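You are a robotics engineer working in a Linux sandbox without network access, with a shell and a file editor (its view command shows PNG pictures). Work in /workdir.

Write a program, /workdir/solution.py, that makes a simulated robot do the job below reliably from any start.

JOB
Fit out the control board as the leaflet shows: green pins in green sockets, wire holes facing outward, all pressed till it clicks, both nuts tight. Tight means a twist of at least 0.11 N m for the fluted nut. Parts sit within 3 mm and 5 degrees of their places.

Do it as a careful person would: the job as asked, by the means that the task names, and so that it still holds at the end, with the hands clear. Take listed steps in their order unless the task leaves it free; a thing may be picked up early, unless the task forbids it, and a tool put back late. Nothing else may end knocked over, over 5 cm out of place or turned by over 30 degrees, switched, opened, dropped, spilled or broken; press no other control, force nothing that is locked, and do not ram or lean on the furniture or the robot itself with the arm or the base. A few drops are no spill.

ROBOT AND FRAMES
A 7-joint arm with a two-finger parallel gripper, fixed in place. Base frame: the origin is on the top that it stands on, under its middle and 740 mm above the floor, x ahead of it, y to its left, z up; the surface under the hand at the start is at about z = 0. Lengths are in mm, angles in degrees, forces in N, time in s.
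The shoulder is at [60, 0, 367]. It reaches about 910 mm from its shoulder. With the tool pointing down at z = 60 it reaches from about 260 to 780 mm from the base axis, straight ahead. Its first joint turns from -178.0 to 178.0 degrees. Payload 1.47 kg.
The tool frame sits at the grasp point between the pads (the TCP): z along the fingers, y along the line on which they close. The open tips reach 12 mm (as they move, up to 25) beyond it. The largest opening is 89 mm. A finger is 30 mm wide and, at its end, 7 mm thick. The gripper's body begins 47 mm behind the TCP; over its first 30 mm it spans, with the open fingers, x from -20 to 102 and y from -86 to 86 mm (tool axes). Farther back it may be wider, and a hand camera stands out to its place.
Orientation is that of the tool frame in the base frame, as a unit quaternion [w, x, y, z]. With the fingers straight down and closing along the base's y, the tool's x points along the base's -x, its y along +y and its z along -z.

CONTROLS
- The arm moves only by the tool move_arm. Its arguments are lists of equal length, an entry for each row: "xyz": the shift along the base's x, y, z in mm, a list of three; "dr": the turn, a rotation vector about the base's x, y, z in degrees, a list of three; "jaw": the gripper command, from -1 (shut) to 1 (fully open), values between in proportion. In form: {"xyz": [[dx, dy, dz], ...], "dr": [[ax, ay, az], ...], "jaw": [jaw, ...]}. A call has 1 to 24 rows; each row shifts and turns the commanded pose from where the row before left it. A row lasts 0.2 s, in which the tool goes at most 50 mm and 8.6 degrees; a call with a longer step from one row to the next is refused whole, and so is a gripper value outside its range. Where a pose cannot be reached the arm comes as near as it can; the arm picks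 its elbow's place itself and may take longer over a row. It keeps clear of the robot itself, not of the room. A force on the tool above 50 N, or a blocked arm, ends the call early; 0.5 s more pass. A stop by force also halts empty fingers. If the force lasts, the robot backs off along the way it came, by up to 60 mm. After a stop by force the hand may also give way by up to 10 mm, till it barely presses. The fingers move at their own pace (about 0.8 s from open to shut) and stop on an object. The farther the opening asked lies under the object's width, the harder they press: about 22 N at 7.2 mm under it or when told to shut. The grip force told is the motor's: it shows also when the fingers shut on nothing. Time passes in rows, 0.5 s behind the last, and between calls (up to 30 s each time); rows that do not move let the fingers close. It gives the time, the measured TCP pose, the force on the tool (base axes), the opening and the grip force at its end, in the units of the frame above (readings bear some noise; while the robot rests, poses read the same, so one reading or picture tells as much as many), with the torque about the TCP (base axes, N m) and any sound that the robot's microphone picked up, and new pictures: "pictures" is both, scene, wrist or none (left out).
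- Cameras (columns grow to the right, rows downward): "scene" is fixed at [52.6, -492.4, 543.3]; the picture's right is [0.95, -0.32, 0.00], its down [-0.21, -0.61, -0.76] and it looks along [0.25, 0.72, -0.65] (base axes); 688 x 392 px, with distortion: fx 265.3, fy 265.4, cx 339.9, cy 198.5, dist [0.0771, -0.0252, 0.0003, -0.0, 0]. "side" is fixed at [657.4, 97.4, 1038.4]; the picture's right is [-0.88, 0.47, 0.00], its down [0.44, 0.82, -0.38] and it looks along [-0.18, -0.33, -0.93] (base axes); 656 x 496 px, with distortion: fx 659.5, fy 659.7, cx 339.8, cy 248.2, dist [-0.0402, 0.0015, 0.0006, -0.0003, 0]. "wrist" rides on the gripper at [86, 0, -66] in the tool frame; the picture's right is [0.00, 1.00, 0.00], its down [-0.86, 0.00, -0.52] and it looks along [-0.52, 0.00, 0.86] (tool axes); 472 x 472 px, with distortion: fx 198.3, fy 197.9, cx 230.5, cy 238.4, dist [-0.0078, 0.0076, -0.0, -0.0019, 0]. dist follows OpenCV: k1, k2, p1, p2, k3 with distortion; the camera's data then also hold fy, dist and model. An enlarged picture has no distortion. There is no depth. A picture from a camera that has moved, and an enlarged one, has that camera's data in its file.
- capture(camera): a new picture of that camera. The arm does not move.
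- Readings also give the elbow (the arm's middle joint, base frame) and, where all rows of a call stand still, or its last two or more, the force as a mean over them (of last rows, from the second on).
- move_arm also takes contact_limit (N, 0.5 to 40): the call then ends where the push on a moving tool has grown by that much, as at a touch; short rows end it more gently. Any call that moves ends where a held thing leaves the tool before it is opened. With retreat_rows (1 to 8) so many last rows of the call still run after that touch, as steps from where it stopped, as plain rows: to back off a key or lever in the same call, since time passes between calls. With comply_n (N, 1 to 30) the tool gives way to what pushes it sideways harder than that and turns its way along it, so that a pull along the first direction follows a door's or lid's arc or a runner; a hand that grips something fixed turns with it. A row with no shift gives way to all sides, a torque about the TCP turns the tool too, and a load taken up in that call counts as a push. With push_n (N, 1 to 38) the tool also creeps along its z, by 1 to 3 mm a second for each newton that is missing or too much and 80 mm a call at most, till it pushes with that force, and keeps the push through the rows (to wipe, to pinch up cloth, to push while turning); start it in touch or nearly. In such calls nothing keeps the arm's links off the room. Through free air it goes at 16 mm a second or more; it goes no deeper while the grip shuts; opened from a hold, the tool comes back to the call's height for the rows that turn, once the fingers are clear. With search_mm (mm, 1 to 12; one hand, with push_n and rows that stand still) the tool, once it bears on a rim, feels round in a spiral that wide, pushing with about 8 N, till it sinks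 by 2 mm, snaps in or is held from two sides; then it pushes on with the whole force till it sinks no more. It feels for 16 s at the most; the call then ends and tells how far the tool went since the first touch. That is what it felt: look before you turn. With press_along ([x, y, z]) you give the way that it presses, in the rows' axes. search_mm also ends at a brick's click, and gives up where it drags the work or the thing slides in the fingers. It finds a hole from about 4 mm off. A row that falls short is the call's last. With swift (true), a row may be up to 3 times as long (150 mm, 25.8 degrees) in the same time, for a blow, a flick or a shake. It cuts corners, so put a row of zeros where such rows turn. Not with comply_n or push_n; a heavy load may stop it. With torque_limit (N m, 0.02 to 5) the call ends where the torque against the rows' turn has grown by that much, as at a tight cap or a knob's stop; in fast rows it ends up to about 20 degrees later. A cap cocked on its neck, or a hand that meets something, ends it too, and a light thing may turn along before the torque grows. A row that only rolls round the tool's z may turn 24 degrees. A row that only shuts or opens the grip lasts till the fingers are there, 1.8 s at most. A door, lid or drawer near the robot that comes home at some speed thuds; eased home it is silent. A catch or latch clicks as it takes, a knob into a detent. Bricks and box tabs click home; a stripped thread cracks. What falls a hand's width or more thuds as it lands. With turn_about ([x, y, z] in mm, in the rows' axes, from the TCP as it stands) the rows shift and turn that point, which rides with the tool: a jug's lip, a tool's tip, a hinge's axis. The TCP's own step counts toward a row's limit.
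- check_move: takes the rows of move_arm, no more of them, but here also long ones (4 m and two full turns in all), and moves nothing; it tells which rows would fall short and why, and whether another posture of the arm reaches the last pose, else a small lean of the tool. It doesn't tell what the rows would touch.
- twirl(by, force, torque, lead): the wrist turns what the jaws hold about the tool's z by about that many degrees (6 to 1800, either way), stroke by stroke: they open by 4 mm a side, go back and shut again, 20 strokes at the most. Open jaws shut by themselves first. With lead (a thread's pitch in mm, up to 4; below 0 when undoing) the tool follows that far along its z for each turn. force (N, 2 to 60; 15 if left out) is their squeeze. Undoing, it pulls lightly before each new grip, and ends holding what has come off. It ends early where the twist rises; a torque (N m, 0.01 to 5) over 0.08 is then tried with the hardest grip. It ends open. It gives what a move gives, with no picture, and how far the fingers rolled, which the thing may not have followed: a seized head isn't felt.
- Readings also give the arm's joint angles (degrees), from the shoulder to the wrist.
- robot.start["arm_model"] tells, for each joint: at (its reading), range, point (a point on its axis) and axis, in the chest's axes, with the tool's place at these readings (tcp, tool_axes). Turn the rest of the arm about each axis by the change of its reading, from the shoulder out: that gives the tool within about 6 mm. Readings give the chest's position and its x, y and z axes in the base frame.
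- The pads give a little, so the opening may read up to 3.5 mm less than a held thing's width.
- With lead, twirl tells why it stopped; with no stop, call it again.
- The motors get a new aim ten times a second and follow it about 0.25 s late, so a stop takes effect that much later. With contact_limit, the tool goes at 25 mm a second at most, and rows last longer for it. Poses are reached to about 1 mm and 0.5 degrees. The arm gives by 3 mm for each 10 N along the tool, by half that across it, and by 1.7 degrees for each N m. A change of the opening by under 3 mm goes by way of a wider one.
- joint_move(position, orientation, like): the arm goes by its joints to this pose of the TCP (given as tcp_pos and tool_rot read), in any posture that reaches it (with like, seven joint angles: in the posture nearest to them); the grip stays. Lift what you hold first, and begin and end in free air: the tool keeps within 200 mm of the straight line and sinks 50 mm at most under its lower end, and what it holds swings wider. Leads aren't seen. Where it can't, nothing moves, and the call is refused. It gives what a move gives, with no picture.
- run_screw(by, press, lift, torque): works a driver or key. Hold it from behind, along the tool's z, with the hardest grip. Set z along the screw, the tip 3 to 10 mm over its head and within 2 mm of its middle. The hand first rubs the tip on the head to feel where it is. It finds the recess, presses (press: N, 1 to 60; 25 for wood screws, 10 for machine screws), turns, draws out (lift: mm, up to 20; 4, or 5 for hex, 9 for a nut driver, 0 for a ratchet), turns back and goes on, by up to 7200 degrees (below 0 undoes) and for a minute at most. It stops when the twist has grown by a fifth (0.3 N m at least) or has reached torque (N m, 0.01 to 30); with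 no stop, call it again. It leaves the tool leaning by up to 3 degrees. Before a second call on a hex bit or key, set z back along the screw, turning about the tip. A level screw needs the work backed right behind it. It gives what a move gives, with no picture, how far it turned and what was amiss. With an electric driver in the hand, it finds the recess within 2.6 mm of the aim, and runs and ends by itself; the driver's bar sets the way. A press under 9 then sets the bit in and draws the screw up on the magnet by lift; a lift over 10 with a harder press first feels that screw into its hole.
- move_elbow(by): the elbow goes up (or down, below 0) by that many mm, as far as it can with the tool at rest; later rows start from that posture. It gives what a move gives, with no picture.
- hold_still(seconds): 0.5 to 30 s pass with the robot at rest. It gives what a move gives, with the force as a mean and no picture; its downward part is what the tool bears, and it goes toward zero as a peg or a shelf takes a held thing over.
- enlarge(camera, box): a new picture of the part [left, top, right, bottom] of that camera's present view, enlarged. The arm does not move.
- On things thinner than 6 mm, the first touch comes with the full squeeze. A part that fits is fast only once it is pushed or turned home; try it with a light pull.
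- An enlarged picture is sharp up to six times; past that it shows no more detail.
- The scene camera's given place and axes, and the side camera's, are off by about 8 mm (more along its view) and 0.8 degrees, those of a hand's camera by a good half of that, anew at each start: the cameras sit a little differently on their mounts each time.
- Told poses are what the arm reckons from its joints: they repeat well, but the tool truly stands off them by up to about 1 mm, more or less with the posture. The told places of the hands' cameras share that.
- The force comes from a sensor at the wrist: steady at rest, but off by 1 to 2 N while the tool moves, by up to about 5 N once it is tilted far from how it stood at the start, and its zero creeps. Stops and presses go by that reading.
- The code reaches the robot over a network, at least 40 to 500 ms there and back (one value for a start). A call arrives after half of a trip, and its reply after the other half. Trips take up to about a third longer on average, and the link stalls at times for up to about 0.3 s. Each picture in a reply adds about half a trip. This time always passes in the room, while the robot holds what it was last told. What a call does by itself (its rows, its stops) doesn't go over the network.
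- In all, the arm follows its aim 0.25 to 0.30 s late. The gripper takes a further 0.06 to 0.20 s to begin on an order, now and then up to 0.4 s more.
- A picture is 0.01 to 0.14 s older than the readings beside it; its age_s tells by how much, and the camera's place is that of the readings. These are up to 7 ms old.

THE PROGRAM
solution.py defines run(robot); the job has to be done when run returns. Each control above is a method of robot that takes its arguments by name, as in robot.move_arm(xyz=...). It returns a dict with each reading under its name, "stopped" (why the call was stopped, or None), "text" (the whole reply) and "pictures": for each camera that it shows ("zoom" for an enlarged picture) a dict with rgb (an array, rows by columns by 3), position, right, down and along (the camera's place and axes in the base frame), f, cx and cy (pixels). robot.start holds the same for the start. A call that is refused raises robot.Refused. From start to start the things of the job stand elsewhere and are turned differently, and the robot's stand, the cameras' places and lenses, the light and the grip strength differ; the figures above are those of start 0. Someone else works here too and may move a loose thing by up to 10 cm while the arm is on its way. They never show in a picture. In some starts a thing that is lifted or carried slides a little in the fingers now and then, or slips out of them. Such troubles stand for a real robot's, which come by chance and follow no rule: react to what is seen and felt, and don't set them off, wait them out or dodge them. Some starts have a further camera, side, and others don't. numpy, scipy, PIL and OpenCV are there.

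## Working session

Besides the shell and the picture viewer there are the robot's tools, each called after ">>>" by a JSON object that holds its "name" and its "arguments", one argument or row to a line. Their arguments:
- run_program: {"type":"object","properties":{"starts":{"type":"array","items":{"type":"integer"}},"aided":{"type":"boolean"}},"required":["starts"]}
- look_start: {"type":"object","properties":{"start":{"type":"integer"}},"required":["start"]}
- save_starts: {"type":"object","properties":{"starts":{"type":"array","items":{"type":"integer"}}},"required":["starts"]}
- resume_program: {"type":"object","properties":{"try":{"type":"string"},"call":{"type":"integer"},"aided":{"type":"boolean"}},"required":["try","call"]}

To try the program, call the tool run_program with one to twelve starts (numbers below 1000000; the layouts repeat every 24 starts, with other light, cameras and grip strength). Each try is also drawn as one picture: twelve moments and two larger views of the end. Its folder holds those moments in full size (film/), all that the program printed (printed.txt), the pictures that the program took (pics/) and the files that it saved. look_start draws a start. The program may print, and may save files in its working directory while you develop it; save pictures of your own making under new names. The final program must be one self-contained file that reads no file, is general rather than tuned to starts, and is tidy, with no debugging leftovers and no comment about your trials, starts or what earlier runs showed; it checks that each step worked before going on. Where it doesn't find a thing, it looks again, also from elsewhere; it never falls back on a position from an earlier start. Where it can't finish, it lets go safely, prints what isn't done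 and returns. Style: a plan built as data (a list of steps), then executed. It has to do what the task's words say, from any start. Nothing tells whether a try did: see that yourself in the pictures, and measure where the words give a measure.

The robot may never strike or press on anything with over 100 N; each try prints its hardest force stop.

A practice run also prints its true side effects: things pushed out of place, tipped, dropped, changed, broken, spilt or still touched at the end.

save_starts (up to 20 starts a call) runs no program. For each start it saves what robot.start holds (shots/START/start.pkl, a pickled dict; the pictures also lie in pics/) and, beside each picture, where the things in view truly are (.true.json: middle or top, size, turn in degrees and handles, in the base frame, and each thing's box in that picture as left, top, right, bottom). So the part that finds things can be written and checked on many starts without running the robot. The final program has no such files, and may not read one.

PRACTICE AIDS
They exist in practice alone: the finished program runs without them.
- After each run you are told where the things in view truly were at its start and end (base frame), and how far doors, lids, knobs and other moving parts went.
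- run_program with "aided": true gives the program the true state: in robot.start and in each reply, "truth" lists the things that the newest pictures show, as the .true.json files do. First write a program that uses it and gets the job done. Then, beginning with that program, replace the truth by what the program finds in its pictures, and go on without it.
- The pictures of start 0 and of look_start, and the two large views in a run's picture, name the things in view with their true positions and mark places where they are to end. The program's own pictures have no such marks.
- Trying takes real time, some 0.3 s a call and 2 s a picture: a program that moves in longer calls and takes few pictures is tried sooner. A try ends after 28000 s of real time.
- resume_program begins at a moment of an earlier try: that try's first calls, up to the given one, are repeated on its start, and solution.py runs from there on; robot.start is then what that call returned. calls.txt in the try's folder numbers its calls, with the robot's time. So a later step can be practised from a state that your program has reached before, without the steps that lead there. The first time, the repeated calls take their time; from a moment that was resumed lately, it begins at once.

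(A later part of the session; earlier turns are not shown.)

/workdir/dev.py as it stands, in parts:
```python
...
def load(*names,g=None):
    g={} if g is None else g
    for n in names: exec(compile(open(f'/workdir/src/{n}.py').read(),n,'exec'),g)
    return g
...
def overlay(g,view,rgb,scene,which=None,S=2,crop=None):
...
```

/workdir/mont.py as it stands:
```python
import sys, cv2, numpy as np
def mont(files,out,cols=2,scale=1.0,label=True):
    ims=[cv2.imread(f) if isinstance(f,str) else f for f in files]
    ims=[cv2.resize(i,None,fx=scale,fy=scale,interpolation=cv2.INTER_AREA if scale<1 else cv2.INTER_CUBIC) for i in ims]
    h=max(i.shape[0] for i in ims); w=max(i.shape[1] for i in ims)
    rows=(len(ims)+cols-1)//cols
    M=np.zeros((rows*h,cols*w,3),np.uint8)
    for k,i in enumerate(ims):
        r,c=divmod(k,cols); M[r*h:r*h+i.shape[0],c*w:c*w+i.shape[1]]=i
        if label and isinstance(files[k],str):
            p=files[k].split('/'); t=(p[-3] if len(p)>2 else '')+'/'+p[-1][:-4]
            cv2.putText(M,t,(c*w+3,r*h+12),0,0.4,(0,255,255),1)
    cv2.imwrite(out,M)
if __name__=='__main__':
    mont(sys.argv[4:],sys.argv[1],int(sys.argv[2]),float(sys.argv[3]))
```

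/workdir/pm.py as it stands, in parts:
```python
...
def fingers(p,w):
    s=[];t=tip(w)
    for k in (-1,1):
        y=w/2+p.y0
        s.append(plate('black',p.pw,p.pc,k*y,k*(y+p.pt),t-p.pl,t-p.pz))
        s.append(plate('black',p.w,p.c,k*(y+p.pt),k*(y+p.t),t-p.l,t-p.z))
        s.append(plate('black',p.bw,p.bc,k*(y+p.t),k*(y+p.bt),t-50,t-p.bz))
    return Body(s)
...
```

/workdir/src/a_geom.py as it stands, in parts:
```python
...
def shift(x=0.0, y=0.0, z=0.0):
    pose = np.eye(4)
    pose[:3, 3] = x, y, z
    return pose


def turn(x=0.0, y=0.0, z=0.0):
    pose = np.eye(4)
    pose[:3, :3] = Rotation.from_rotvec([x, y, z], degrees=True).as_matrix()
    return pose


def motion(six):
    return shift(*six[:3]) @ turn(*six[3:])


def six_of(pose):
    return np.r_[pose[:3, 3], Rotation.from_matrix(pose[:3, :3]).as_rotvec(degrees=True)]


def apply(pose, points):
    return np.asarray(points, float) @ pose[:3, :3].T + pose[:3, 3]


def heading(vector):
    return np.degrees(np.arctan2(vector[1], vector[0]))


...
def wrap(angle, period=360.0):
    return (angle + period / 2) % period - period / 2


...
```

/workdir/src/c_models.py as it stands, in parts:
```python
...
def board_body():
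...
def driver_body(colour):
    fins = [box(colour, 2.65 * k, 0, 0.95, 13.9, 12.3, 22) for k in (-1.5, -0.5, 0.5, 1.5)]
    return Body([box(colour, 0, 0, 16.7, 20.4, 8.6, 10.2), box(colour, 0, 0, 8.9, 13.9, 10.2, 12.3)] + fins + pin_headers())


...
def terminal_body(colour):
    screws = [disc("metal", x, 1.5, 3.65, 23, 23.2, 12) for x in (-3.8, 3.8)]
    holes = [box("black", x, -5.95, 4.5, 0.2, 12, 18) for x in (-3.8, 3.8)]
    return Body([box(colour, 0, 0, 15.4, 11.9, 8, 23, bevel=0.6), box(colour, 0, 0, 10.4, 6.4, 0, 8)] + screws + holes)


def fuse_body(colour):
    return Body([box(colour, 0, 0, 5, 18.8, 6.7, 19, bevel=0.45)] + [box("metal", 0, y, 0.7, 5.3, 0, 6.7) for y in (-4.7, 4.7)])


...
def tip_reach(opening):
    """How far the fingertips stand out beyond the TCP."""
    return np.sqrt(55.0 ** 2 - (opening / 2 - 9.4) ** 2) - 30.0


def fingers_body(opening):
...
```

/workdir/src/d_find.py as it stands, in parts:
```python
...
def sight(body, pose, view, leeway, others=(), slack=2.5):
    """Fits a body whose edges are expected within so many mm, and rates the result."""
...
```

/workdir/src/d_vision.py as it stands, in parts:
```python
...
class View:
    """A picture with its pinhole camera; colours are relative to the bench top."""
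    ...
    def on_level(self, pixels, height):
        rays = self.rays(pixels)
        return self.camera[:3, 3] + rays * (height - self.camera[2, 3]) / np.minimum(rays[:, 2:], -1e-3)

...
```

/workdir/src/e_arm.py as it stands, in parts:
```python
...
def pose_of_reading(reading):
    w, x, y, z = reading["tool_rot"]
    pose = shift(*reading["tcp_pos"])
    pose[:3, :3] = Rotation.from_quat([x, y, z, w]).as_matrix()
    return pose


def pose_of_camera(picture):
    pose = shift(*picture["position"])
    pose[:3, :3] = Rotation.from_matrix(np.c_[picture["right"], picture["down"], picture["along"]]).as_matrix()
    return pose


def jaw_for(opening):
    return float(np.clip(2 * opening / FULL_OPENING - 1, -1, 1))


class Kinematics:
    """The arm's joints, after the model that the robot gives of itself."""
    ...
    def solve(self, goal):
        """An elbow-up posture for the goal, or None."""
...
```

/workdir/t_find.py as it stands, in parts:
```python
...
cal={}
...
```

```bash
cd /workdir
cat >> src/e_arm.py <<'E'
class Trouble(Exception):
    """Something went wrong in a step; it may be tried again."""


class Arm:
    """The arm and its gripper, with their latest readings."""

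    def __init__(self, robot):
        self.robot, self.kinematics = robot, Kinematics(robot.start)
        self.jaw, self.sounds = jaw_for(robot.start["gripper_width"]), []
        self.note(robot.start)

    def note(self, reading):
        self.reading, self.pose, self.opening = reading, pose_of_reading(reading), reading["gripper_width"]
        self.joints, self.force = np.array(reading["joint angles"]), np.array(reading["contact_force"])
        return reading

    def rows(self, shifts, turns, **options):
        return self.note(self.robot.move_arm(xyz=np.array(shifts, float).tolist(), dr=np.array(turns, float).tolist(),
                                             jaw=[self.jaw] * len(shifts), **options))

    def wait(self, count=1, **options):
        return self.rows(np.zeros((count, 3)), np.zeros((count, 3)), **options)

    def grip(self, opening):
        self.jaw = jaw_for(opening)
        self.wait()

    def move(self, goal, pace=30.0, **options):
        """Goes straight to the goal at so many mm a row; tells why it was stopped, if it was."""
        way, spin = goal[:3, 3] - self.pose[:3, 3], six_of(goal @ inv(self.pose))[3:]
        total = int(max(norm(way) / pace, norm(spin) / 6) + 1)
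        for done in range(0, total, 23):
            parts = np.r_[np.ones(min(23, total - done)), 0][:, None] / total
            if self.rows(parts * way, parts * spin, **options)["stopped"]:
                return self.reading["stopped"]
        return None

    def settle(self, goal, within=0.2):
        """Creeps to a goal close by, against the play of the joints."""
        for _ in range(5):
            if self.move(goal, pace=8, contact_limit=4):
                return self.reading["stopped"]
            error = six_of(inv(goal) @ self.pose)
            if norm(error[:3]) < within and norm(error[3:]) < 0.4:
                break
        return None

    def swing(self, goal, joints):
        x, y, z, w = Rotation.from_matrix(goal[:3, :3]).as_quat()
        try:
            self.note(self.robot.joint_move(position=goal[:3, 3].tolist(), orientation=[w, x, y, z], like=joints.tolist()))
        except self.robot.Refused as refusal:
            raise Trouble(f"the arm can't go there: {refusal}") from refusal
        if self.reading["stopped"]:
            raise Trouble(f"the arm was stopped on its way: {self.reading['stopped']}")
        self.wait()


E
cat > src/f_eye.py <<'E'
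# ---------------------------------------------------------------- the hand camera

BOARD = board_body()


class Eye:
    """The hand camera, with the error of its mount as far as that has been measured."""

    def __init__(self, robot, arm):
        self.robot, self.arm, self.lens = robot, arm, robot.start["pictures"]["wrist"]
        self.mount, self.error, self.bench = inv(arm.pose) @ pose_of_camera(self.lens), np.eye(4), BENCH

    def camera(self, tool):
        return tool @ self.mount @ self.error

    def capture(self):
        return self.robot.capture(camera="wrist")["pictures"]["wrist"]

    def enlarge(self, centre, half):
        width = len(self.lens["rgb"])
        half = np.clip(half, width / 12, width / 2 - 1)
        centre = np.clip(centre, half, width - half)
        picture = self.robot.enlarge(camera="wrist", box=np.r_[centre - half, centre + half].tolist())["pictures"]["zoom"]
        return View(picture, pose_of_camera(picture) @ self.error, self.bench)

    def look(self, point, radius):
        """An enlarged picture of what lies within a radius of a point."""
        x, y, depth = apply(inv(self.camera(self.arm.pose)), point)
        scale = self.lens["f"] / max(depth, 20.0)
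        return self.enlarge(np.array([self.lens["cx"] + scale * x, self.lens["cy"] + scale * y]), scale * radius)


def solve_mount(sightings, board):
    """The camera's error and the board's pose that best explain sightings of the board and of the fingers.

    A sighting holds the camera as told, the camera as used, the body, its fit, and its pose if that is known.
    """
    def misfits(unknowns):
        terms = [unknowns / [6, 6, 8, 0.6, 0.6, 0.6, 30, 30, 0.7, 0.1, 0.1, 10]]
        for told, used, body, fit, known in sightings:
            due = used @ inv(told @ motion(unknowns[:6])) @ (board @ motion(unknowns[6:]) if known is None else known)
            misfit = np.r_[apply(due, body.middle) - apply(fit.pose, body.middle), six_of(due @ inv(fit.pose))[3:]]
            play = np.repeat([0.35, 0.08] if known is None else [0.15, 0.2], 3)
            spread = inv(fit.information + 1e-6 * np.eye(6)) + np.diag(play ** 2)
            terms.append(np.linalg.solve(np.linalg.cholesky(spread), misfit))
        return np.concatenate(terms)

    best = least_squares(misfits, np.zeros(12), loss="soft_l1").x
    return motion(best[:6]), board @ motion(best[6:])


E
cat > mech.py <<'E'
from dev import *
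import os
globals().update(load('a_geom','b_colour','b_shape','c_models','d_vision','d_find','e_arm','f_eye'))
class M:
    def __init__(s,robot,start):
        s.r=robot; s.arm=Arm(robot); s.eye=Eye(robot,s.arm); s.kin=s.arm.kinematics
        s.eye.error,s.B,s.eye.bench=pickle.load(open('/workdir/data/cal.pkl','rb'))[start]
        s.truth=pickle.load(open(f'/workdir/data/{start}.pkl','rb'))[1]; s.n=0; s.on=[]
    def show(s,tag,full=False):
        l=s.arm.reading; print(tag,'t',l['time'],l['tcp_pos'],'F',l['contact_force'],'M',l['moment'],'w',l['gripper_width'],l['gripper_force'],'|',l['stopped'],'|',{k:v for k,v in l.items() if k not in s.r.start and k not in('text','pictures','truth','joints allow a turn about the tool\'s z of')})
        if full: print(l['text'])
    def go(s,T):
        j=s.kin.solve(T); assert j is not None,T; s.arm.swing(T,j)
    def up(s,z=120):
        T=s.arm.pose.copy(); T[2,3]=max(T[2,3],z); s.arm.move(T)
    def save(s,v,scene,name):
        rgb=np.clip((v.image-0.05)*s.eye.bench,0,255); s.n+=1
        cv2.imwrite(f'v{s.n:02d}_{name}.png',overlay(globals(),v,rgb,scene,S=1))
    def part(s,name,near):
        t=min([t for t in s.truth if t['name']==name],key=lambda t:norm(np.array(t['centre'][:2])-near)); c=t['centre']
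        if name=='flat fuse': return shift(c[0],c[1],3)@turn(z=t['yaw'])@turn(y=90)@shift(z=-9.5)
        return shift(c[0],c[1],0.5)@turn(z=t['yaw'])
    def pick(s,body,X,g,w,gap=10):
        s.arm.grip(w+gap+14); s.go(shift(z=90)@X@g)
        v=s.eye.look(apply(X,body.middle),body.radius*1.3); S=sight(body,X,v,[3,3,.6,.3,.3,4],[(fingers_body(s.arm.opening),s.arm.pose)],4); print('table',six_of(inv(X)@S.pose),np.array(S[1:3])); X=S.pose
        s.save(v,[(body,X)],'table'); s.arm.grip(w+gap)
        print(s.arm.move(shift(z=12)@X@g),s.arm.settle(X@g,0.3)); H=inv(s.arm.pose)@X
        s.arm.grip(w-8); s.show('gripped'); s.up(); s.show('lifted'); return H
    def inhand(s,body,H,lee=(.3,.3,1.5,1,2,1),others=()):
        X=s.arm.pose@H; v=s.eye.look(apply(X,body.middle),body.radius*1.3); F=[(fingers_body(s.arm.opening),s.arm.pose)]
        S=sight(body,X,v,lee,F+list(others)); H2=inv(s.arm.pose)@S.pose; print('inhand',six_of(H2@shift(*body.middle)@inv(shift(*apply(H,body.middle))))[:3]*0+apply(H2,body.middle)-apply(H,body.middle),six_of(H2@inv(H))[3:],np.array(S[1:3]))
        s.save(v,[(body,S.pose)]+F+list(others),'hand'); return H2
    def board(s,P,held,rad=55):
        v=s.eye.look(P,rad); O=[(fingers_body(s.arm.opening),s.arm.pose)]+held+[(b,s.B@p) for b,p in s.on]
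        S=sight(BOARD,s.B,v,[1.5,1.5,1,.15,.15,.5],O); print('board',apply(S.pose@inv(s.B),P)-P,six_of(S.pose@inv(s.B))[3:],np.array(S[1:3])); s.B=S.pose
        s.save(v,[(BOARD,s.B)]+O,'board')
    def over(s,body,H,seat,h,lee=(.3,.3,1.5,1,2,1)):
        s.go(shift(z=70)@s.B@seat@inv(H)); s.arm.move(shift(z=h+8)@s.B@seat@inv(H)); s.show('over')
        H=s.inhand(body,H,lee,[(BOARD,s.B)]); s.board(apply(s.B@seat,[0,0,6]),[(body,s.arm.pose@H)]); return H
    def steps(s,n,d,base):
        for k in range(n):
            r=s.arm.rows([[0,0,-d],[0,0,0],[0,0,0]],np.zeros((3,3))); s.show('   off %s'%six_of(inv(base)@s.arm.pose)[:3])
            if abs(s.arm.force[2])>30: break
def down(yaw,z,w): return turn(z=yaw)@shift(z=z+tip_reach(w))@TOOL_DOWN
E
cat > solution.py <<'E'
import sys; sys.path.insert(0,'/workdir')
from mech import *
def run(robot):
    m=M(robot,0); m.up(380)
    body=driver_body('purple'); X=m.part('axis driver',(646,-83)); g=down(0,11,13.9)
    H=m.pick(body,X,g,13.9)
    seat=shift(-54,-9,SOCKET_TOP-6.1); H=m.over(body,H,seat,6.1)
    base=m.B@seat@inv(H)
    m.arm.settle(shift(z=7.5)@base); m.steps(18,1.0,base); m.show('end',True)
    m.arm.grip(24); m.show('open'); m.up(90); 
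    v=m.eye.look(apply(m.B@seat,[0,0,10]),30); S=sight(body,m.B@seat,v,[.3,.3,2,1,1,1],[(BOARD,m.B)]); print(six_of(inv(m.B@seat)@S.pose),S[1:]); m.save(v,[(body,S.pose),(BOARD,m.B)],'done')
E
```

```text
(no output)
```

>>> {"name": "run_program", "arguments": {
  "starts": [0]
}}

```text
start 0: the program ran to its end; ended at 54 s after 44 calls; force stops 0; side effects: none; picture: runs/011_start0/film.png
truly, at the start (base frame, mm): control board middle [455.0, -267.0, 31.0], turned 176.0 degrees; tall spacer middle [569.0, -123.0, 16.0], turned 70.0 degrees; tall spacer middle [766.0, -412.0, 16.0], turned -148.0 degrees; fan bracket middle [285.0, -295.0, 7.0], turned -92.0 degrees; axis driver middle [648.0, -263.0, 11.0], turned 144.0 degrees; axis driver middle [646.0, -83.0, 11.0], turned 150.0 degrees; axis driver middle [710.0, -171.0, 11.0], turned 11.0 degrees; extruder driver middle [649.0, -199.0, 11.0], turned -46.0 degrees; extruder driver middle [329.0, -57.0, 11.0], turned -19.0 degrees; radio module middle [593.0, -348.0, 7.0], turned 104.0 degrees; terminal block middle [112.0, -177.0, 12.0], turned -62.0 degrees; terminal block middle [482.0, -72.0, 12.0], turned 101.0 degrees; terminal block middle [292.0, -45.0, 12.0], turned -133.0 degrees; flat fuse middle [217.0, -253.0, 3.0], turned -57.0 degrees; flat fuse middle [410.0, -84.0, 3.0], turned -171.0 degrees; fluted nut middle [126.0, -321.0, 6.0], turned -53.0 degrees
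truly, at the end (base frame, mm): control board middle [454.0, -267.0, 31.0], turned 176.0 degrees; tall spacer middle [569.0, -123.0, 16.0], turned 70.0 degrees; tall spacer middle [766.0, -412.0, 16.0], turned -148.0 degrees; fan bracket middle [285.0, -295.0, 7.0], turned -92.0 degrees; axis driver middle [648.0, -263.0, 11.0], turned 144.0 degrees; axis driver middle [509.0, -261.0, 29.0], turned 176.0 degrees; axis driver middle [710.0, -171.0, 11.0], turned 11.0 degrees; extruder driver middle [649.0, -199.0, 11.0], turned -46.0 degrees; extruder driver middle [329.0, -57.0, 11.0], turned -19.0 degrees; radio module middle [593.0, -348.0, 7.0], turned 104.0 degrees; terminal block middle [112.0, -177.0, 12.0], turned -62.0 degrees; terminal block middle [482.0, -72.0, 12.0], turned 101.0 degrees; terminal block middle [292.0, -45.0, 12.0], turned -133.0 degrees; flat fuse middle [217.0, -253.0, 3.0], turned -57.0 degrees; flat fuse middle [410.0, -84.0, 3.0], turned -171.0 degrees; fluted nut middle [126.0, -321.0, 6.0], turned -53.0 degrees
4] M [-0.02, -0.02, -0.02] w 14.1 16.9 | None | {'mean force': [1.39, -0.23, 2.29]}
   off [-0.05 -0.12 -0.02] t 39.1 [508.9, -261.1, 54.9] F [1.2, 0.0, 3.0] M [0.07, 0.04, 0.0] w 14.1 16.8 | None | {'mean force': [1.08, 0.2, 3.14], 'heard': 'snap'}
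   off [-0.05 -0.12 -0.02] t 40.4 [508.9, -261.1, 54.9] F [0.4, 0.7, 5.3] M [0.05, 0.13, -0.01] w 14.1 16.7 | None | {'mean force': [0.19, 0.64, 5.42]}
   off [-0.05 -0.12 -0.02] t 41.7 [508.9, -261.1, 54.9] F [-0.7, 1.3, 7.2] M [0.05, 0.11, 0.0] w 14.1 17.2 | None | {'mean force': [-0.86, 1.35, 7.62]}
   off [-0.05 -0.12  0.08] t 42.9 [508.9, -261.1, 54.8] F [-1.8, 1.7, 9.8] M [0.09, 0.16, -0.02] w 14.1 17.1 | None | {'mean force': [-1.77, 1.87, 9.76]}
   off [-0.05 -0.12  0.08] t 44.2 [508.9, -261.1, 54.8] F [-2.7, 2.4, 11.8] M [0.09, 0.17, -0.03] w 14.1 17.0 | None | {'mean force': [-2.76, 2.44, 11.93]}
   off [ 0.05 -0.12  0.08] t 45.4 [509.0, -261.1, 54.8] F [-3.8, 3.1, 14.1] M [0.06, 0.19, -0.02] w 14.1 16.8 | None | {'mean force': [-3.8, 3.14, 14.07]}
   off [ 0.06 -0.13  0.18] t 46.7 [509.0, -261.1, 54.7] F [-4.7, 3.6, 15.9] M [0.07, 0.22, 0.0] w 14.1 17.2 | None | {'mean force': [-4.78, 3.58, 16.01]}
   off [ 0.47 -0.06  0.77] t 47.9 [509.4, -261.2, 54.1] F [-4.3, 3.5, 16.4] M [0.09, 0.21, 0.01] w 14.1 16.8 | None | {'mean force': [-4.58, 3.54, 16.56]}
   off [ 0.57 -0.07  1.17] t 49.2 [509.5, -261.2, 53.7] F [-3.3, 3.3, 16.3] M [0.03, 0.19, 0.0] w 14.1 17.1 | None | {'mean force': [-3.68, 3.3, 16.7]}
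   off [ 0.67 -0.18  1.87] t 50.4 [509.6, -261.1, 53.0] F [-4.7, 3.7, 19.0] M [0.08, 0.16, 0.01] w 14.1 17.1 | None | {'mean force': [-4.85, 3.62, 19.04]}
end t 50.4 [509.6, -261.1, 53.0] F [-4.7, 3.7, 19.0] M [0.08, 0.16, 0.01] w 14.1 17.1 | None | {'mean force': [-4.85, 3.62, 19.04]}
time: 50.4
tcp_pos: [509.6, -261.1, 53.0]
tool_rot: [0.004, 0.999, -0.032, -0.005]
contact_force: [-4.7, 3.7, 19.0]
mean force: [-4.85, 3.62, 19.04]
moment: [0.08, 0.16, 0.01]
gripper_width: 14.1
gripper_force: 17.1
joint angles: [-30.3, 37.2, 0.3, 115.4, -1.8, 27.8, -24.8]
elbow: [248.8, -110.0, 569.1]
joints allow a turn about the tool's z of: [240.0, -190.0]
chest position: [0.1, -0.1, 367.1]
chest axes: [[1.0, 0.0, 0.0003], [0.0, 1.0, -0.0002], [-0.0003, 0.0002, 1.0]]
open t 52.1 [509.5, -261.0, 52.9] F [0.3, 0.4, -0.4] M [-0.05, 0.05, 0.0] w 24.0 0.1 | None | {'mean force': [0.63, 0.14, 0.35]}
[-0.05 -0.38  0.37 -0.17  0.25  0.64] (np.float64(0.7669433232337269), np.float32(0.79385805), np.float64(255.95771874147772))
```

```bash
cd /workdir && head -16 runs/011_start0/printed.txt | cut -c1-200; python3 mont.py tmp/a.png 4 0.9 runs/011_start0/v0*.png
```

```text
table [-0.44  0.74  0.02 -0.   -0.05 -0.08] [0.81 0.67]
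None None
gripped t 16.0 [646.1, -83.8, 36.7] F [0.4, 0.1, 0.3] M [-0.01, 0.05, 0.0] w 14.1 17.2 | None | {'mean force': [0.39, -0.01, 0.19]}
lifted t 17.4 [646.3, -84.2, 120.5] F [0.2, 0.0, 0.2] M [0.01, 0.03, 0.0] w 14.1 17.1 | None | {}
over t 21.3 [508.4, -261.8, 69.2] F [0.4, 0.1, -0.2] M [-0.01, 0.06, 0.0] w 14.1 17.0 | None | {}
inhand [-0.05  0.11  0.59] [0.48 0.55 0.63] [0.79 0.77]
board [ 0.31  0.17 -0.13] [-0.04  0.08 -0.04] [0.63 0.62]
   off [-0.42 -0.15 -6.42] t 29.1 [508.6, -261.0, 61.3] F [0.1, -0.1, -0.1] M [0.02, 0.02, 0.0] w 14.1 17.3 | None | {'mean force': [0.19, -0.1, -0.05]}
   off [-0.3  -0.06 -5.52] t 30.4 [508.7, -261.1, 60.4] F [0.6, 0.0, 0.1] M [-0.01, 0.04, -0.01] w 14.1 16.5 | None | {'mean force': [0.43, -0.06, 0.14]}
   off [ 0.   -0.19 -4.72] t 31.6 [509.0, -261.0, 59.6] F [1.2, -0.1, 0.7] M [-0.01, 0.03, -0.02] w 14.1 16.9 | None | {'mean force': [1.03, -0.09, 0.67]}
   off [ 0.   -0.29 -3.92] t 32.9 [509.0, -260.9, 58.8] F [1.4, 0.2, 0.6] M [-0.03, 0.05, 0.0] w 14.1 16.9 | None | {'mean force': [1.36, 0.11, 0.68]}
   off [ 0.04  0.09 -2.42] t 34.1 [509.0, -261.3, 57.3] F [0.9, 0.2, 0.1] M [-0.03, 0.06, -0.01] w 14.1 16.4 | None | {'mean force': [1.0, 0.14, 0.26]}
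   off [ 0.35 -0.03 -1.43] t 35.4 [509.3, -261.2, 56.3] F [0.6, 0.4, 0.1] M [-0.06, 0.07, 0.0] w 14.1 16.5 | None | {'mean force': [0.65, 0.28, 0.19]}
   off [ 0.66  0.15 -1.13] t 36.6 [509.6, -261.4, 56.0] F [0.0, 0.3, 1.9] M [-0.03, 0.01, -0.01] w 14.1 17.0 | None | {'mean force': [0.01, 0.45, 1.63]}
   off [ 0.25 -0.03 -1.02] t 37.9 [509.2, -261.2, 55.9] F [1.7, -0.3, 2.4] M [-0.02, -0.02, -0.02] w 14.1 16.9 | None | {'mean force': [1.39, -0.23, 2.29]}
   off [-0.05 -0.12 -0.02] t 39.1 [508.9, -261.1, 54.9] F [1.2, 0.0, 3.0] M [0.07, 0.04, 0.0] w 14.1 16.8 | None | {'mean force': [1.08, 0.2, 3.14], 'heard': 'snap'}
```

View /workdir/tmp/a.png

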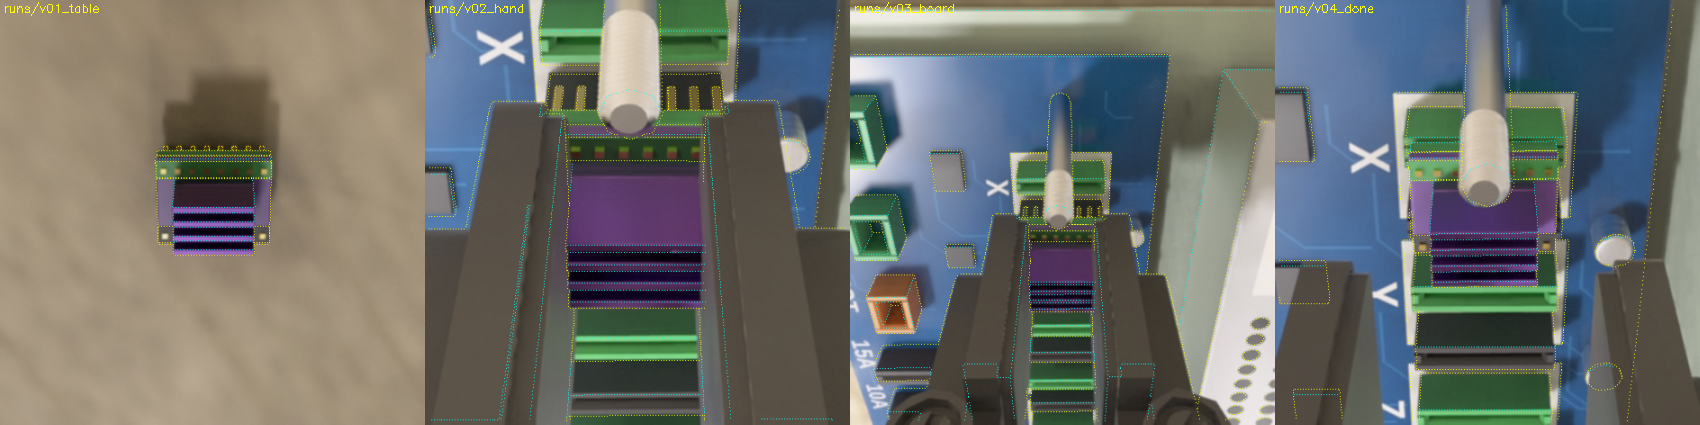

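```bash
cd /workdir
python3 - <<'E'
import sys; sys.path.insert(0,'/workdir')
from mech import *
st=pickle.load(open('shots/4/start.pkl','rb')); p=st['pictures']['side']; v=View(p,pose_of_camera(p),np.ones(3))
print(v.on_level(np.array([[193,364.],[401,288],[415,155]]),10))
E
python3 - <<'E'
s=open('/workdir/mech.py').read()
s=s.replace("""    def steps(s,n,d,base):
        for k in range(n):
            r=s.arm.rows([[0,0,-d],[0,0,0],[0,0,0]],np.zeros((3,3))); s.show('   off %s'%six_of(inv(base)@s.arm.pose)[:3])
            if abs(s.arm.force[2])>30: break""","""    def steps(s,n,d,base,lim=12):
        L=[]
        for k in range(n):
            r=s.arm.rows([[0,0,-d],[0,0,0],[0,0,0]],np.zeros((3,3))); o=s.arm.pose[:3,3]-base[:3,3]
            L.append('(%.1f %.1f %.1f|%.1f%s)'%(*o,r['mean force'][2],' '+r['heard'] if 'heard' in r else ''))
            if abs(s.arm.force[2])>lim: break
        print('   ',' '.join(L))
    def done(s,body,seat,w):
        s.arm.grip(w+8); s.show('open'); s.up(s.arm.pose[2,3]+35)
        F=[(fingers_body(s.arm.opening),s.arm.pose),(BOARD,s.B)]
        v=s.eye.look(apply(s.B@seat,body.middle),body.radius*1.6); S=sight(body,s.B@seat,v,[.3,.3,2,1,1,1],F); print('done',six_of(inv(s.B@seat)@S.pose),np.array(S[1:3])); s.save(v,[(body,S.pose)]+F,'done'); s.on.append((body,seat)); s.up(140)""")
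s+='''
def lean(X,yaw,pitch,anchor,floor,w):
    """tool pose in the part frame: world heading of the camera side, pitch (camera up >0)"""
    R=turn(z=yaw+180)@turn(y=pitch)@TOOL_DOWN; A=apply(X,anchor); q=np.array([-12*np.clip(pitch/25,-1,1),0,tip_reach(w)-4])
    low=4+ (12*abs(np.sin(np.radians(pitch)))-abs(q[0]*np.sin(np.radians(pitch))))
    return inv(X)@shift(A[0],A[1],floor+low)@R@shift(*-q)
'''
open('/workdir/mech.py','w').write(s)
E
cat > solution.py <<'E'
import sys; sys.path.insert(0,'/workdir')
from mech import *
def run(robot):
    m=M(robot,4); m.up(380)
    for name,near,body,g,w,seat,h,off in (
        ('terminal block',(415,-112),terminal_body('green'),down(0,10,11.9),11.9,shift(-74,-60,POCKET_TOP-8),8,(0,0)),
        ('terminal block',(569,-101),terminal_body('green'),down(0,10,11.9),11.9,shift(-44,-60,POCKET_TOP-8),8,(1.0,1.0)),
        ('axis driver',(542,-138),driver_body('purple'),down(0,11,13.9),13.9,shift(-54,-9,SOCKET_TOP-6.1),6.1,(1.2,0)),
        ('axis driver',(619,-255),driver_body('purple'),down(0,11,13.9),13.9,shift(-27,-9,SOCKET_TOP-6.1),6.1,(0,1.2)),
        ):
        print('==',name,off); X=m.part(name,near)
        if abs(wrap(heading((X@g)[:,0])-heading(X[:2,3]-[60,0])))>150: g=turn(z=180)@g
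        H=m.pick(body,X,g,w); H=m.over(body,H,seat,h); base=m.B@seat@inv(H)
        m.arm.settle(shift(*off,h+1.5)@base); m.steps(16,1.0,base); m.done(body,seat,w)
    print('== fuse'); body=fuse_body('blue'); X=m.part('flat fuse',(478,-91)); w=18.8
    g=lean(X,heading(-X[:,2]),60,[0,0,14.5],1.0,w); print(six_of(g), (X@g)[:3].round(2))
    H=m.pick(body,X,g,w); 
    for flip in (0,180):
        seat=shift(14,-60,POCKET_TOP-6.7)@turn(z=flip); print(flip,m.kin.solve(m.B@seat@inv(H)))
    seat=shift(14,-60,POCKET_TOP-6.7)
    if m.kin.solve(m.B@seat@inv(H)) is None: seat=seat@turn(z=180)
    H=m.over(body,H,seat,6.7,(.5,.5,.5,2,2,2)); base=m.B@seat@inv(H)
    m.arm.settle(shift(z=8.2)@base); m.steps(16,1.0,base); m.done(body,seat,w)
E
```

```text
[[ 659.65  -89.71   10.  ]
 [ 339.25  -68.25   10.  ]
 [ 216.44 -262.14   10.  ]]
```

>>> {"name": "run_program", "arguments": {
  "starts": [4]
}}

```text
start 4: the program ran to its end; ended at 239 s after 196 calls; force stops 0; side effects: none; picture: runs/012_start4/film.png
truly, at the start (base frame, mm): control board middle [450.0, -263.0, 31.0], turned 180.0 degrees; tall spacer middle [522.0, -92.0, 16.0], turned 18.0 degrees; tall spacer middle [661.0, -312.0, 16.0], turned -108.0 degrees; fan bracket middle [303.0, -291.0, 7.0], turned -89.0 degrees; axis driver middle [542.0, -138.0, 11.0], turned 53.0 degrees; axis driver middle [619.0, -255.0, 11.0], turned 81.0 degrees; axis driver middle [461.0, -384.0, 11.0], turned 25.0 degrees; extruder driver middle [689.0, -181.0, 11.0], turned -78.0 degrees; extruder driver middle [624.0, -364.0, 11.0], turned -35.0 degrees; radio module middle [760.0, -198.0, 7.0], turned 105.0 degrees; terminal block middle [415.0, -112.0, 12.0], turned 104.0 degrees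; terminal block middle [569.0, -101.0, 12.0], turned -28.0 degrees; terminal block middle [248.0, -103.0, 12.0], turned -6.0 degrees; flat fuse middle [478.0, -91.0, 3.0], turned -108.0 degrees; flat fuse middle [347.0, -112.0, 3.0], turned 67.0 degrees; fluted nut middle [217.0, -260.0, 6.0], turned -113.0 degrees
truly, at the end (base frame, mm): control board middle [450.0, -263.0, 31.0], turned -180.0 degrees; tall spacer middle [522.0, -92.0, 16.0], turned 18.0 degrees; tall spacer middle [661.0, -312.0, 16.0], turned -108.0 degrees; fan bracket middle [303.0, -291.0, 7.0], turned -89.0 degrees; axis driver middle [504.0, -253.0, 29.0], turned -180.0 degrees; axis driver middle [477.0, -253.0, 29.0], turned 179.0 degrees; axis driver middle [461.0, -384.0, 11.0], turned 25.0 degrees; extruder driver middle [689.0, -181.0, 11.0], turned -78.0 degrees; extruder driver middle [624.0, -364.0, 11.0], turned -35.0 degrees; radio module middle [760.0, -198.0, 7.0], turned 105.0 degrees; terminal block middle [524.0, -202.0, 28.0], turned -179.0 degrees; terminal block middle [494.0, -202.0, 28.0], turned -180.0 degrees; terminal block middle [248.0, -103.0, 12.0], turned -6.0 degrees; flat fuse middle [478.0, -91.0, 3.0], turned -108.0 degrees; flat fuse middle [347.0, -112.0, 3.0], turned 67.0 degrees; fluted nut middle [217.0, -260.0, 6.0], turned -113.0 degrees
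pen t 144.6 [504.6, -252.7, 54.2] F [-0.1, 0.0, 0.4] M [0.0, -0.03, 0.0] w 21.9 0.0 | None | {'mean force': [-0.57, -0.1, 0.55]}
done [-0.01 -0.29 -0.16 -0.13  0.02 -0.03] [0.74 0.76]
== axis driver (0, 1.2)
table [-0.29 -0.26 -0.4   0.   -0.07  0.21] [0.79 0.72]
None None
gripped t 162.6 [618.9, -255.8, 35.8] F [-0.2, 0.0, 0.7] M [-0.02, -0.03, 0.0] w 14.0 17.5 | None | {'mean force': [-0.23, -0.02, 0.74]}
lifted t 164.0 [619.3, -255.5, 119.8] F [-0.3, -0.2, 0.4] M [0.03, -0.04, 0.0] w 14.0 17.6 | None | {}
over t 169.1 [476.5, -252.9, 67.7] F [-0.3, -0.2, 0.7] M [0.03, -0.04, 0.0] w 14.0 17.6 | None | {}
inhand [-0.25 -0.41 -0.36] [-0.81  0.3  -0.7 ] [0.75 0.74]
board [ 0.13  0.34 -0.34] [-0.01  0.02  0.01] [0.67 0.66]
    (0.4 1.2 6.9|0.6) (0.3 1.2 5.8|0.7) (0.4 0.8 4.9|1.2) (0.2 0.1 3.9|1.4) (0.1 0.6 3.4|1.2) (-0.0 0.1 2.1|1.0) (-0.1 0.2 1.6|1.5) (0.1 0.3 1.4|3.2) (0.1 0.1 0.6|3.0 snap) (0.1 0.1 0.6|5.2) (0.1 0.0 0.6|7.5) (0.1 0.0 0.6|9.8) (0.1 0.0 0.6|12.1)
open t 193.6 [477.2, -253.0, 53.7] F [-0.1, 0.0, 0.6] M [0.0, 0.0, 0.0] w 21.9 0.1 | None | {'mean force': [-0.19, -0.2, 0.96]}
done [ 0.24  0.08  0.04 -0.05 -0.7  -0.71] [0.72 0.74]
== fuse
[-22.89  -0.    26.69   0.   150.     0.  ] [[   0.15    0.95    0.27  472.69]
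 [   0.48   -0.31    0.82 -107.35]
 [   0.87    0.     -0.5    25.89]]
table [-0.08 -0.52 -0.49  0.07  0.   -0.  ] [0.78 0.94]
None stopped in row 3: the force on the tool changed by as much as was asked; the commanded pose now lies on the row's line, as far along as the tool got
gripped t 207.3 [472.3, -106.9, 31.6] F [-0.6, -0.8, -1.5] M [0.24, -0.09, -0.04] w 11.1 0.0 | None | {'mean force': [-0.65, -0.88, -1.53]}
lifted t 208.7 [472.0, -106.3, 119.6] F [-0.6, -0.8, -1.7] M [0.25, -0.11, -0.05] w 11.1 0.1 | None | {}
0 [-16.31  45.18  -5.8  101.54  -7.79  61.88 -16.09]
180 [-99.    61.8   63.14 150.67  43.99 -37.26  74.87]
over t 214.3 [464.1, -202.2, 59.2] F [-0.1, -0.1, 1.0] M [0.0, -0.09, -0.01] w 11.1 0.0 | None | {}
inhand [ 0.57 -0.04  0.56] [ 0.38  0.4  -0.34] [ 0.21 -0.89]
board [-0.4   0.04 -0.19] [ 0.09 -0.03 -0.12] [0.54 0.56]
    (0.4 0.1 7.1|2.0) (0.1 0.2 6.0|1.9) (0.2 0.1 4.9|2.0) (0.4 0.1 4.1|2.1) (0.4 0.1 3.1|2.2) (0.3 0.1 2.2|2.2) (0.5 -0.1 1.7|2.2) (0.1 -0.0 0.4|3.0) (0.1 -0.0 0.3|4.4) (0.1 -0.0 0.3|7.0) (0.3 -0.1 0.2|12.1)
open t 236.1 [463.6, -201.7, 45.1] F [-0.1, -0.2, 1.6] M [0.01, -0.14, -0.02] w 26.5 0.0 | None | {'mean force': [-0.25, -0.22, 1.71]}
done [ 0.01  0.07  0.34 -0.34  0.    0.03] [ 0.34 -0.94]
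```

```bash
cd /workdir && grep -E '^(==|inhand|board|done|    \()' runs/012_start4/printed.txt | head -15| cut -c1-330; python3 mont.py tmp/a.png 4 0.8 runs/012_start4/v0[1-4]*.png runs/012_start4/v1[7-9]*.png runs/012_start4/v20*.png
```

```text
== terminal block (0, 0)
inhand [ 0.01 -0.14  0.65] [-0.79 -0.44 -0.16] [0.56 0.83]
board [ 0.2  -0.3  -0.61] [0.03 0.03 0.11] [0.51 0.53]
    (0.4 0.1 8.3|-0.1) (0.3 -0.1 7.3|-0.1) (0.3 -0.0 6.3|0.0) (0.5 -0.1 5.2|0.1) (0.2 -0.0 3.9|0.0) (0.1 -0.0 3.0|-0.0) (0.3 0.1 2.0|0.1) (0.3 0.1 2.0|0.1) (0.5 -0.0 1.8|2.0) (0.3 0.1 0.8|3.4 snap) (0.3 0.1 0.8|5.5) (0.3 0.1 0.8|7.7) (0.3 0.1 0.7|10.0) (0.3 0.1 0.7|12.2)
done [-0.05 -0.19  0.93  0.22 -0.24  0.07] [0.83 0.91]
== terminal block (1.0, 1.0)
inhand [0.07 0.27 1.7 ] [0.32 0.1  0.04] [0.58 0.78]
board [0.1  0.22 0.26] [-0.02 -0.05 -0.09] [0.67 0.62]
    (1.3 1.0 8.5|0.1) (1.1 1.1 7.3|0.1) (1.2 1.2 6.5|0.3) (1.2 1.2 6.5|0.4) (1.1 0.8 5.7|1.8) (1.0 0.6 5.3|4.0) (0.4 0.5 3.3|1.6) (0.6 0.5 2.1|1.0) (0.3 0.7 0.9|1.2) (0.6 0.8 0.4|2.5) (0.8 0.5 0.3|3.1) (0.6 0.5 -0.9|5.4 snap) (0.6 0.5 -0.9|6.3) (0.6 0.5 -0.9|8.7) (0.6 0.5 -0.9|11.0) (0.6 0.5 -0.9|13.4)
done [ 0.1  -0.11 -0.04 -0.03  0.14 -0.16] [0.74 0.88]
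== axis driver (1.2, 0)
inhand [ 0.    0.23 -0.02] [-0.08  0.31 -0.38] [0.69 0.72]
board [-0.37  0.17  0.57] [-0.01 -0.    0.08] [0.56 0.56]
    (1.4 -0.6 6.6|0.4) (1.4 -0.7 5.7|0.4) (1.1 -0.6 5.3|1.5) (0.7 -0.4 4.1|1.6) (0.6 -0.5 2.8|1.1) (0.7 -0.1 1.4|1.4) (0.7 -0.1 1.2|1.2) (0.7 -0.1 1.0|3.6) (0.2 -0.1 0.2|5.0 snap) (0.2 -0.1 0.2|6.4) (0.2 -0.1 0.2|8.6) (0.2 -0.1 0.2|10.8) (0.2 -0.1 0.1|13.0)
done [-0.01 -0.29 -0.16 -0.13  0.02 -0.03] [0.74 0.76]
```

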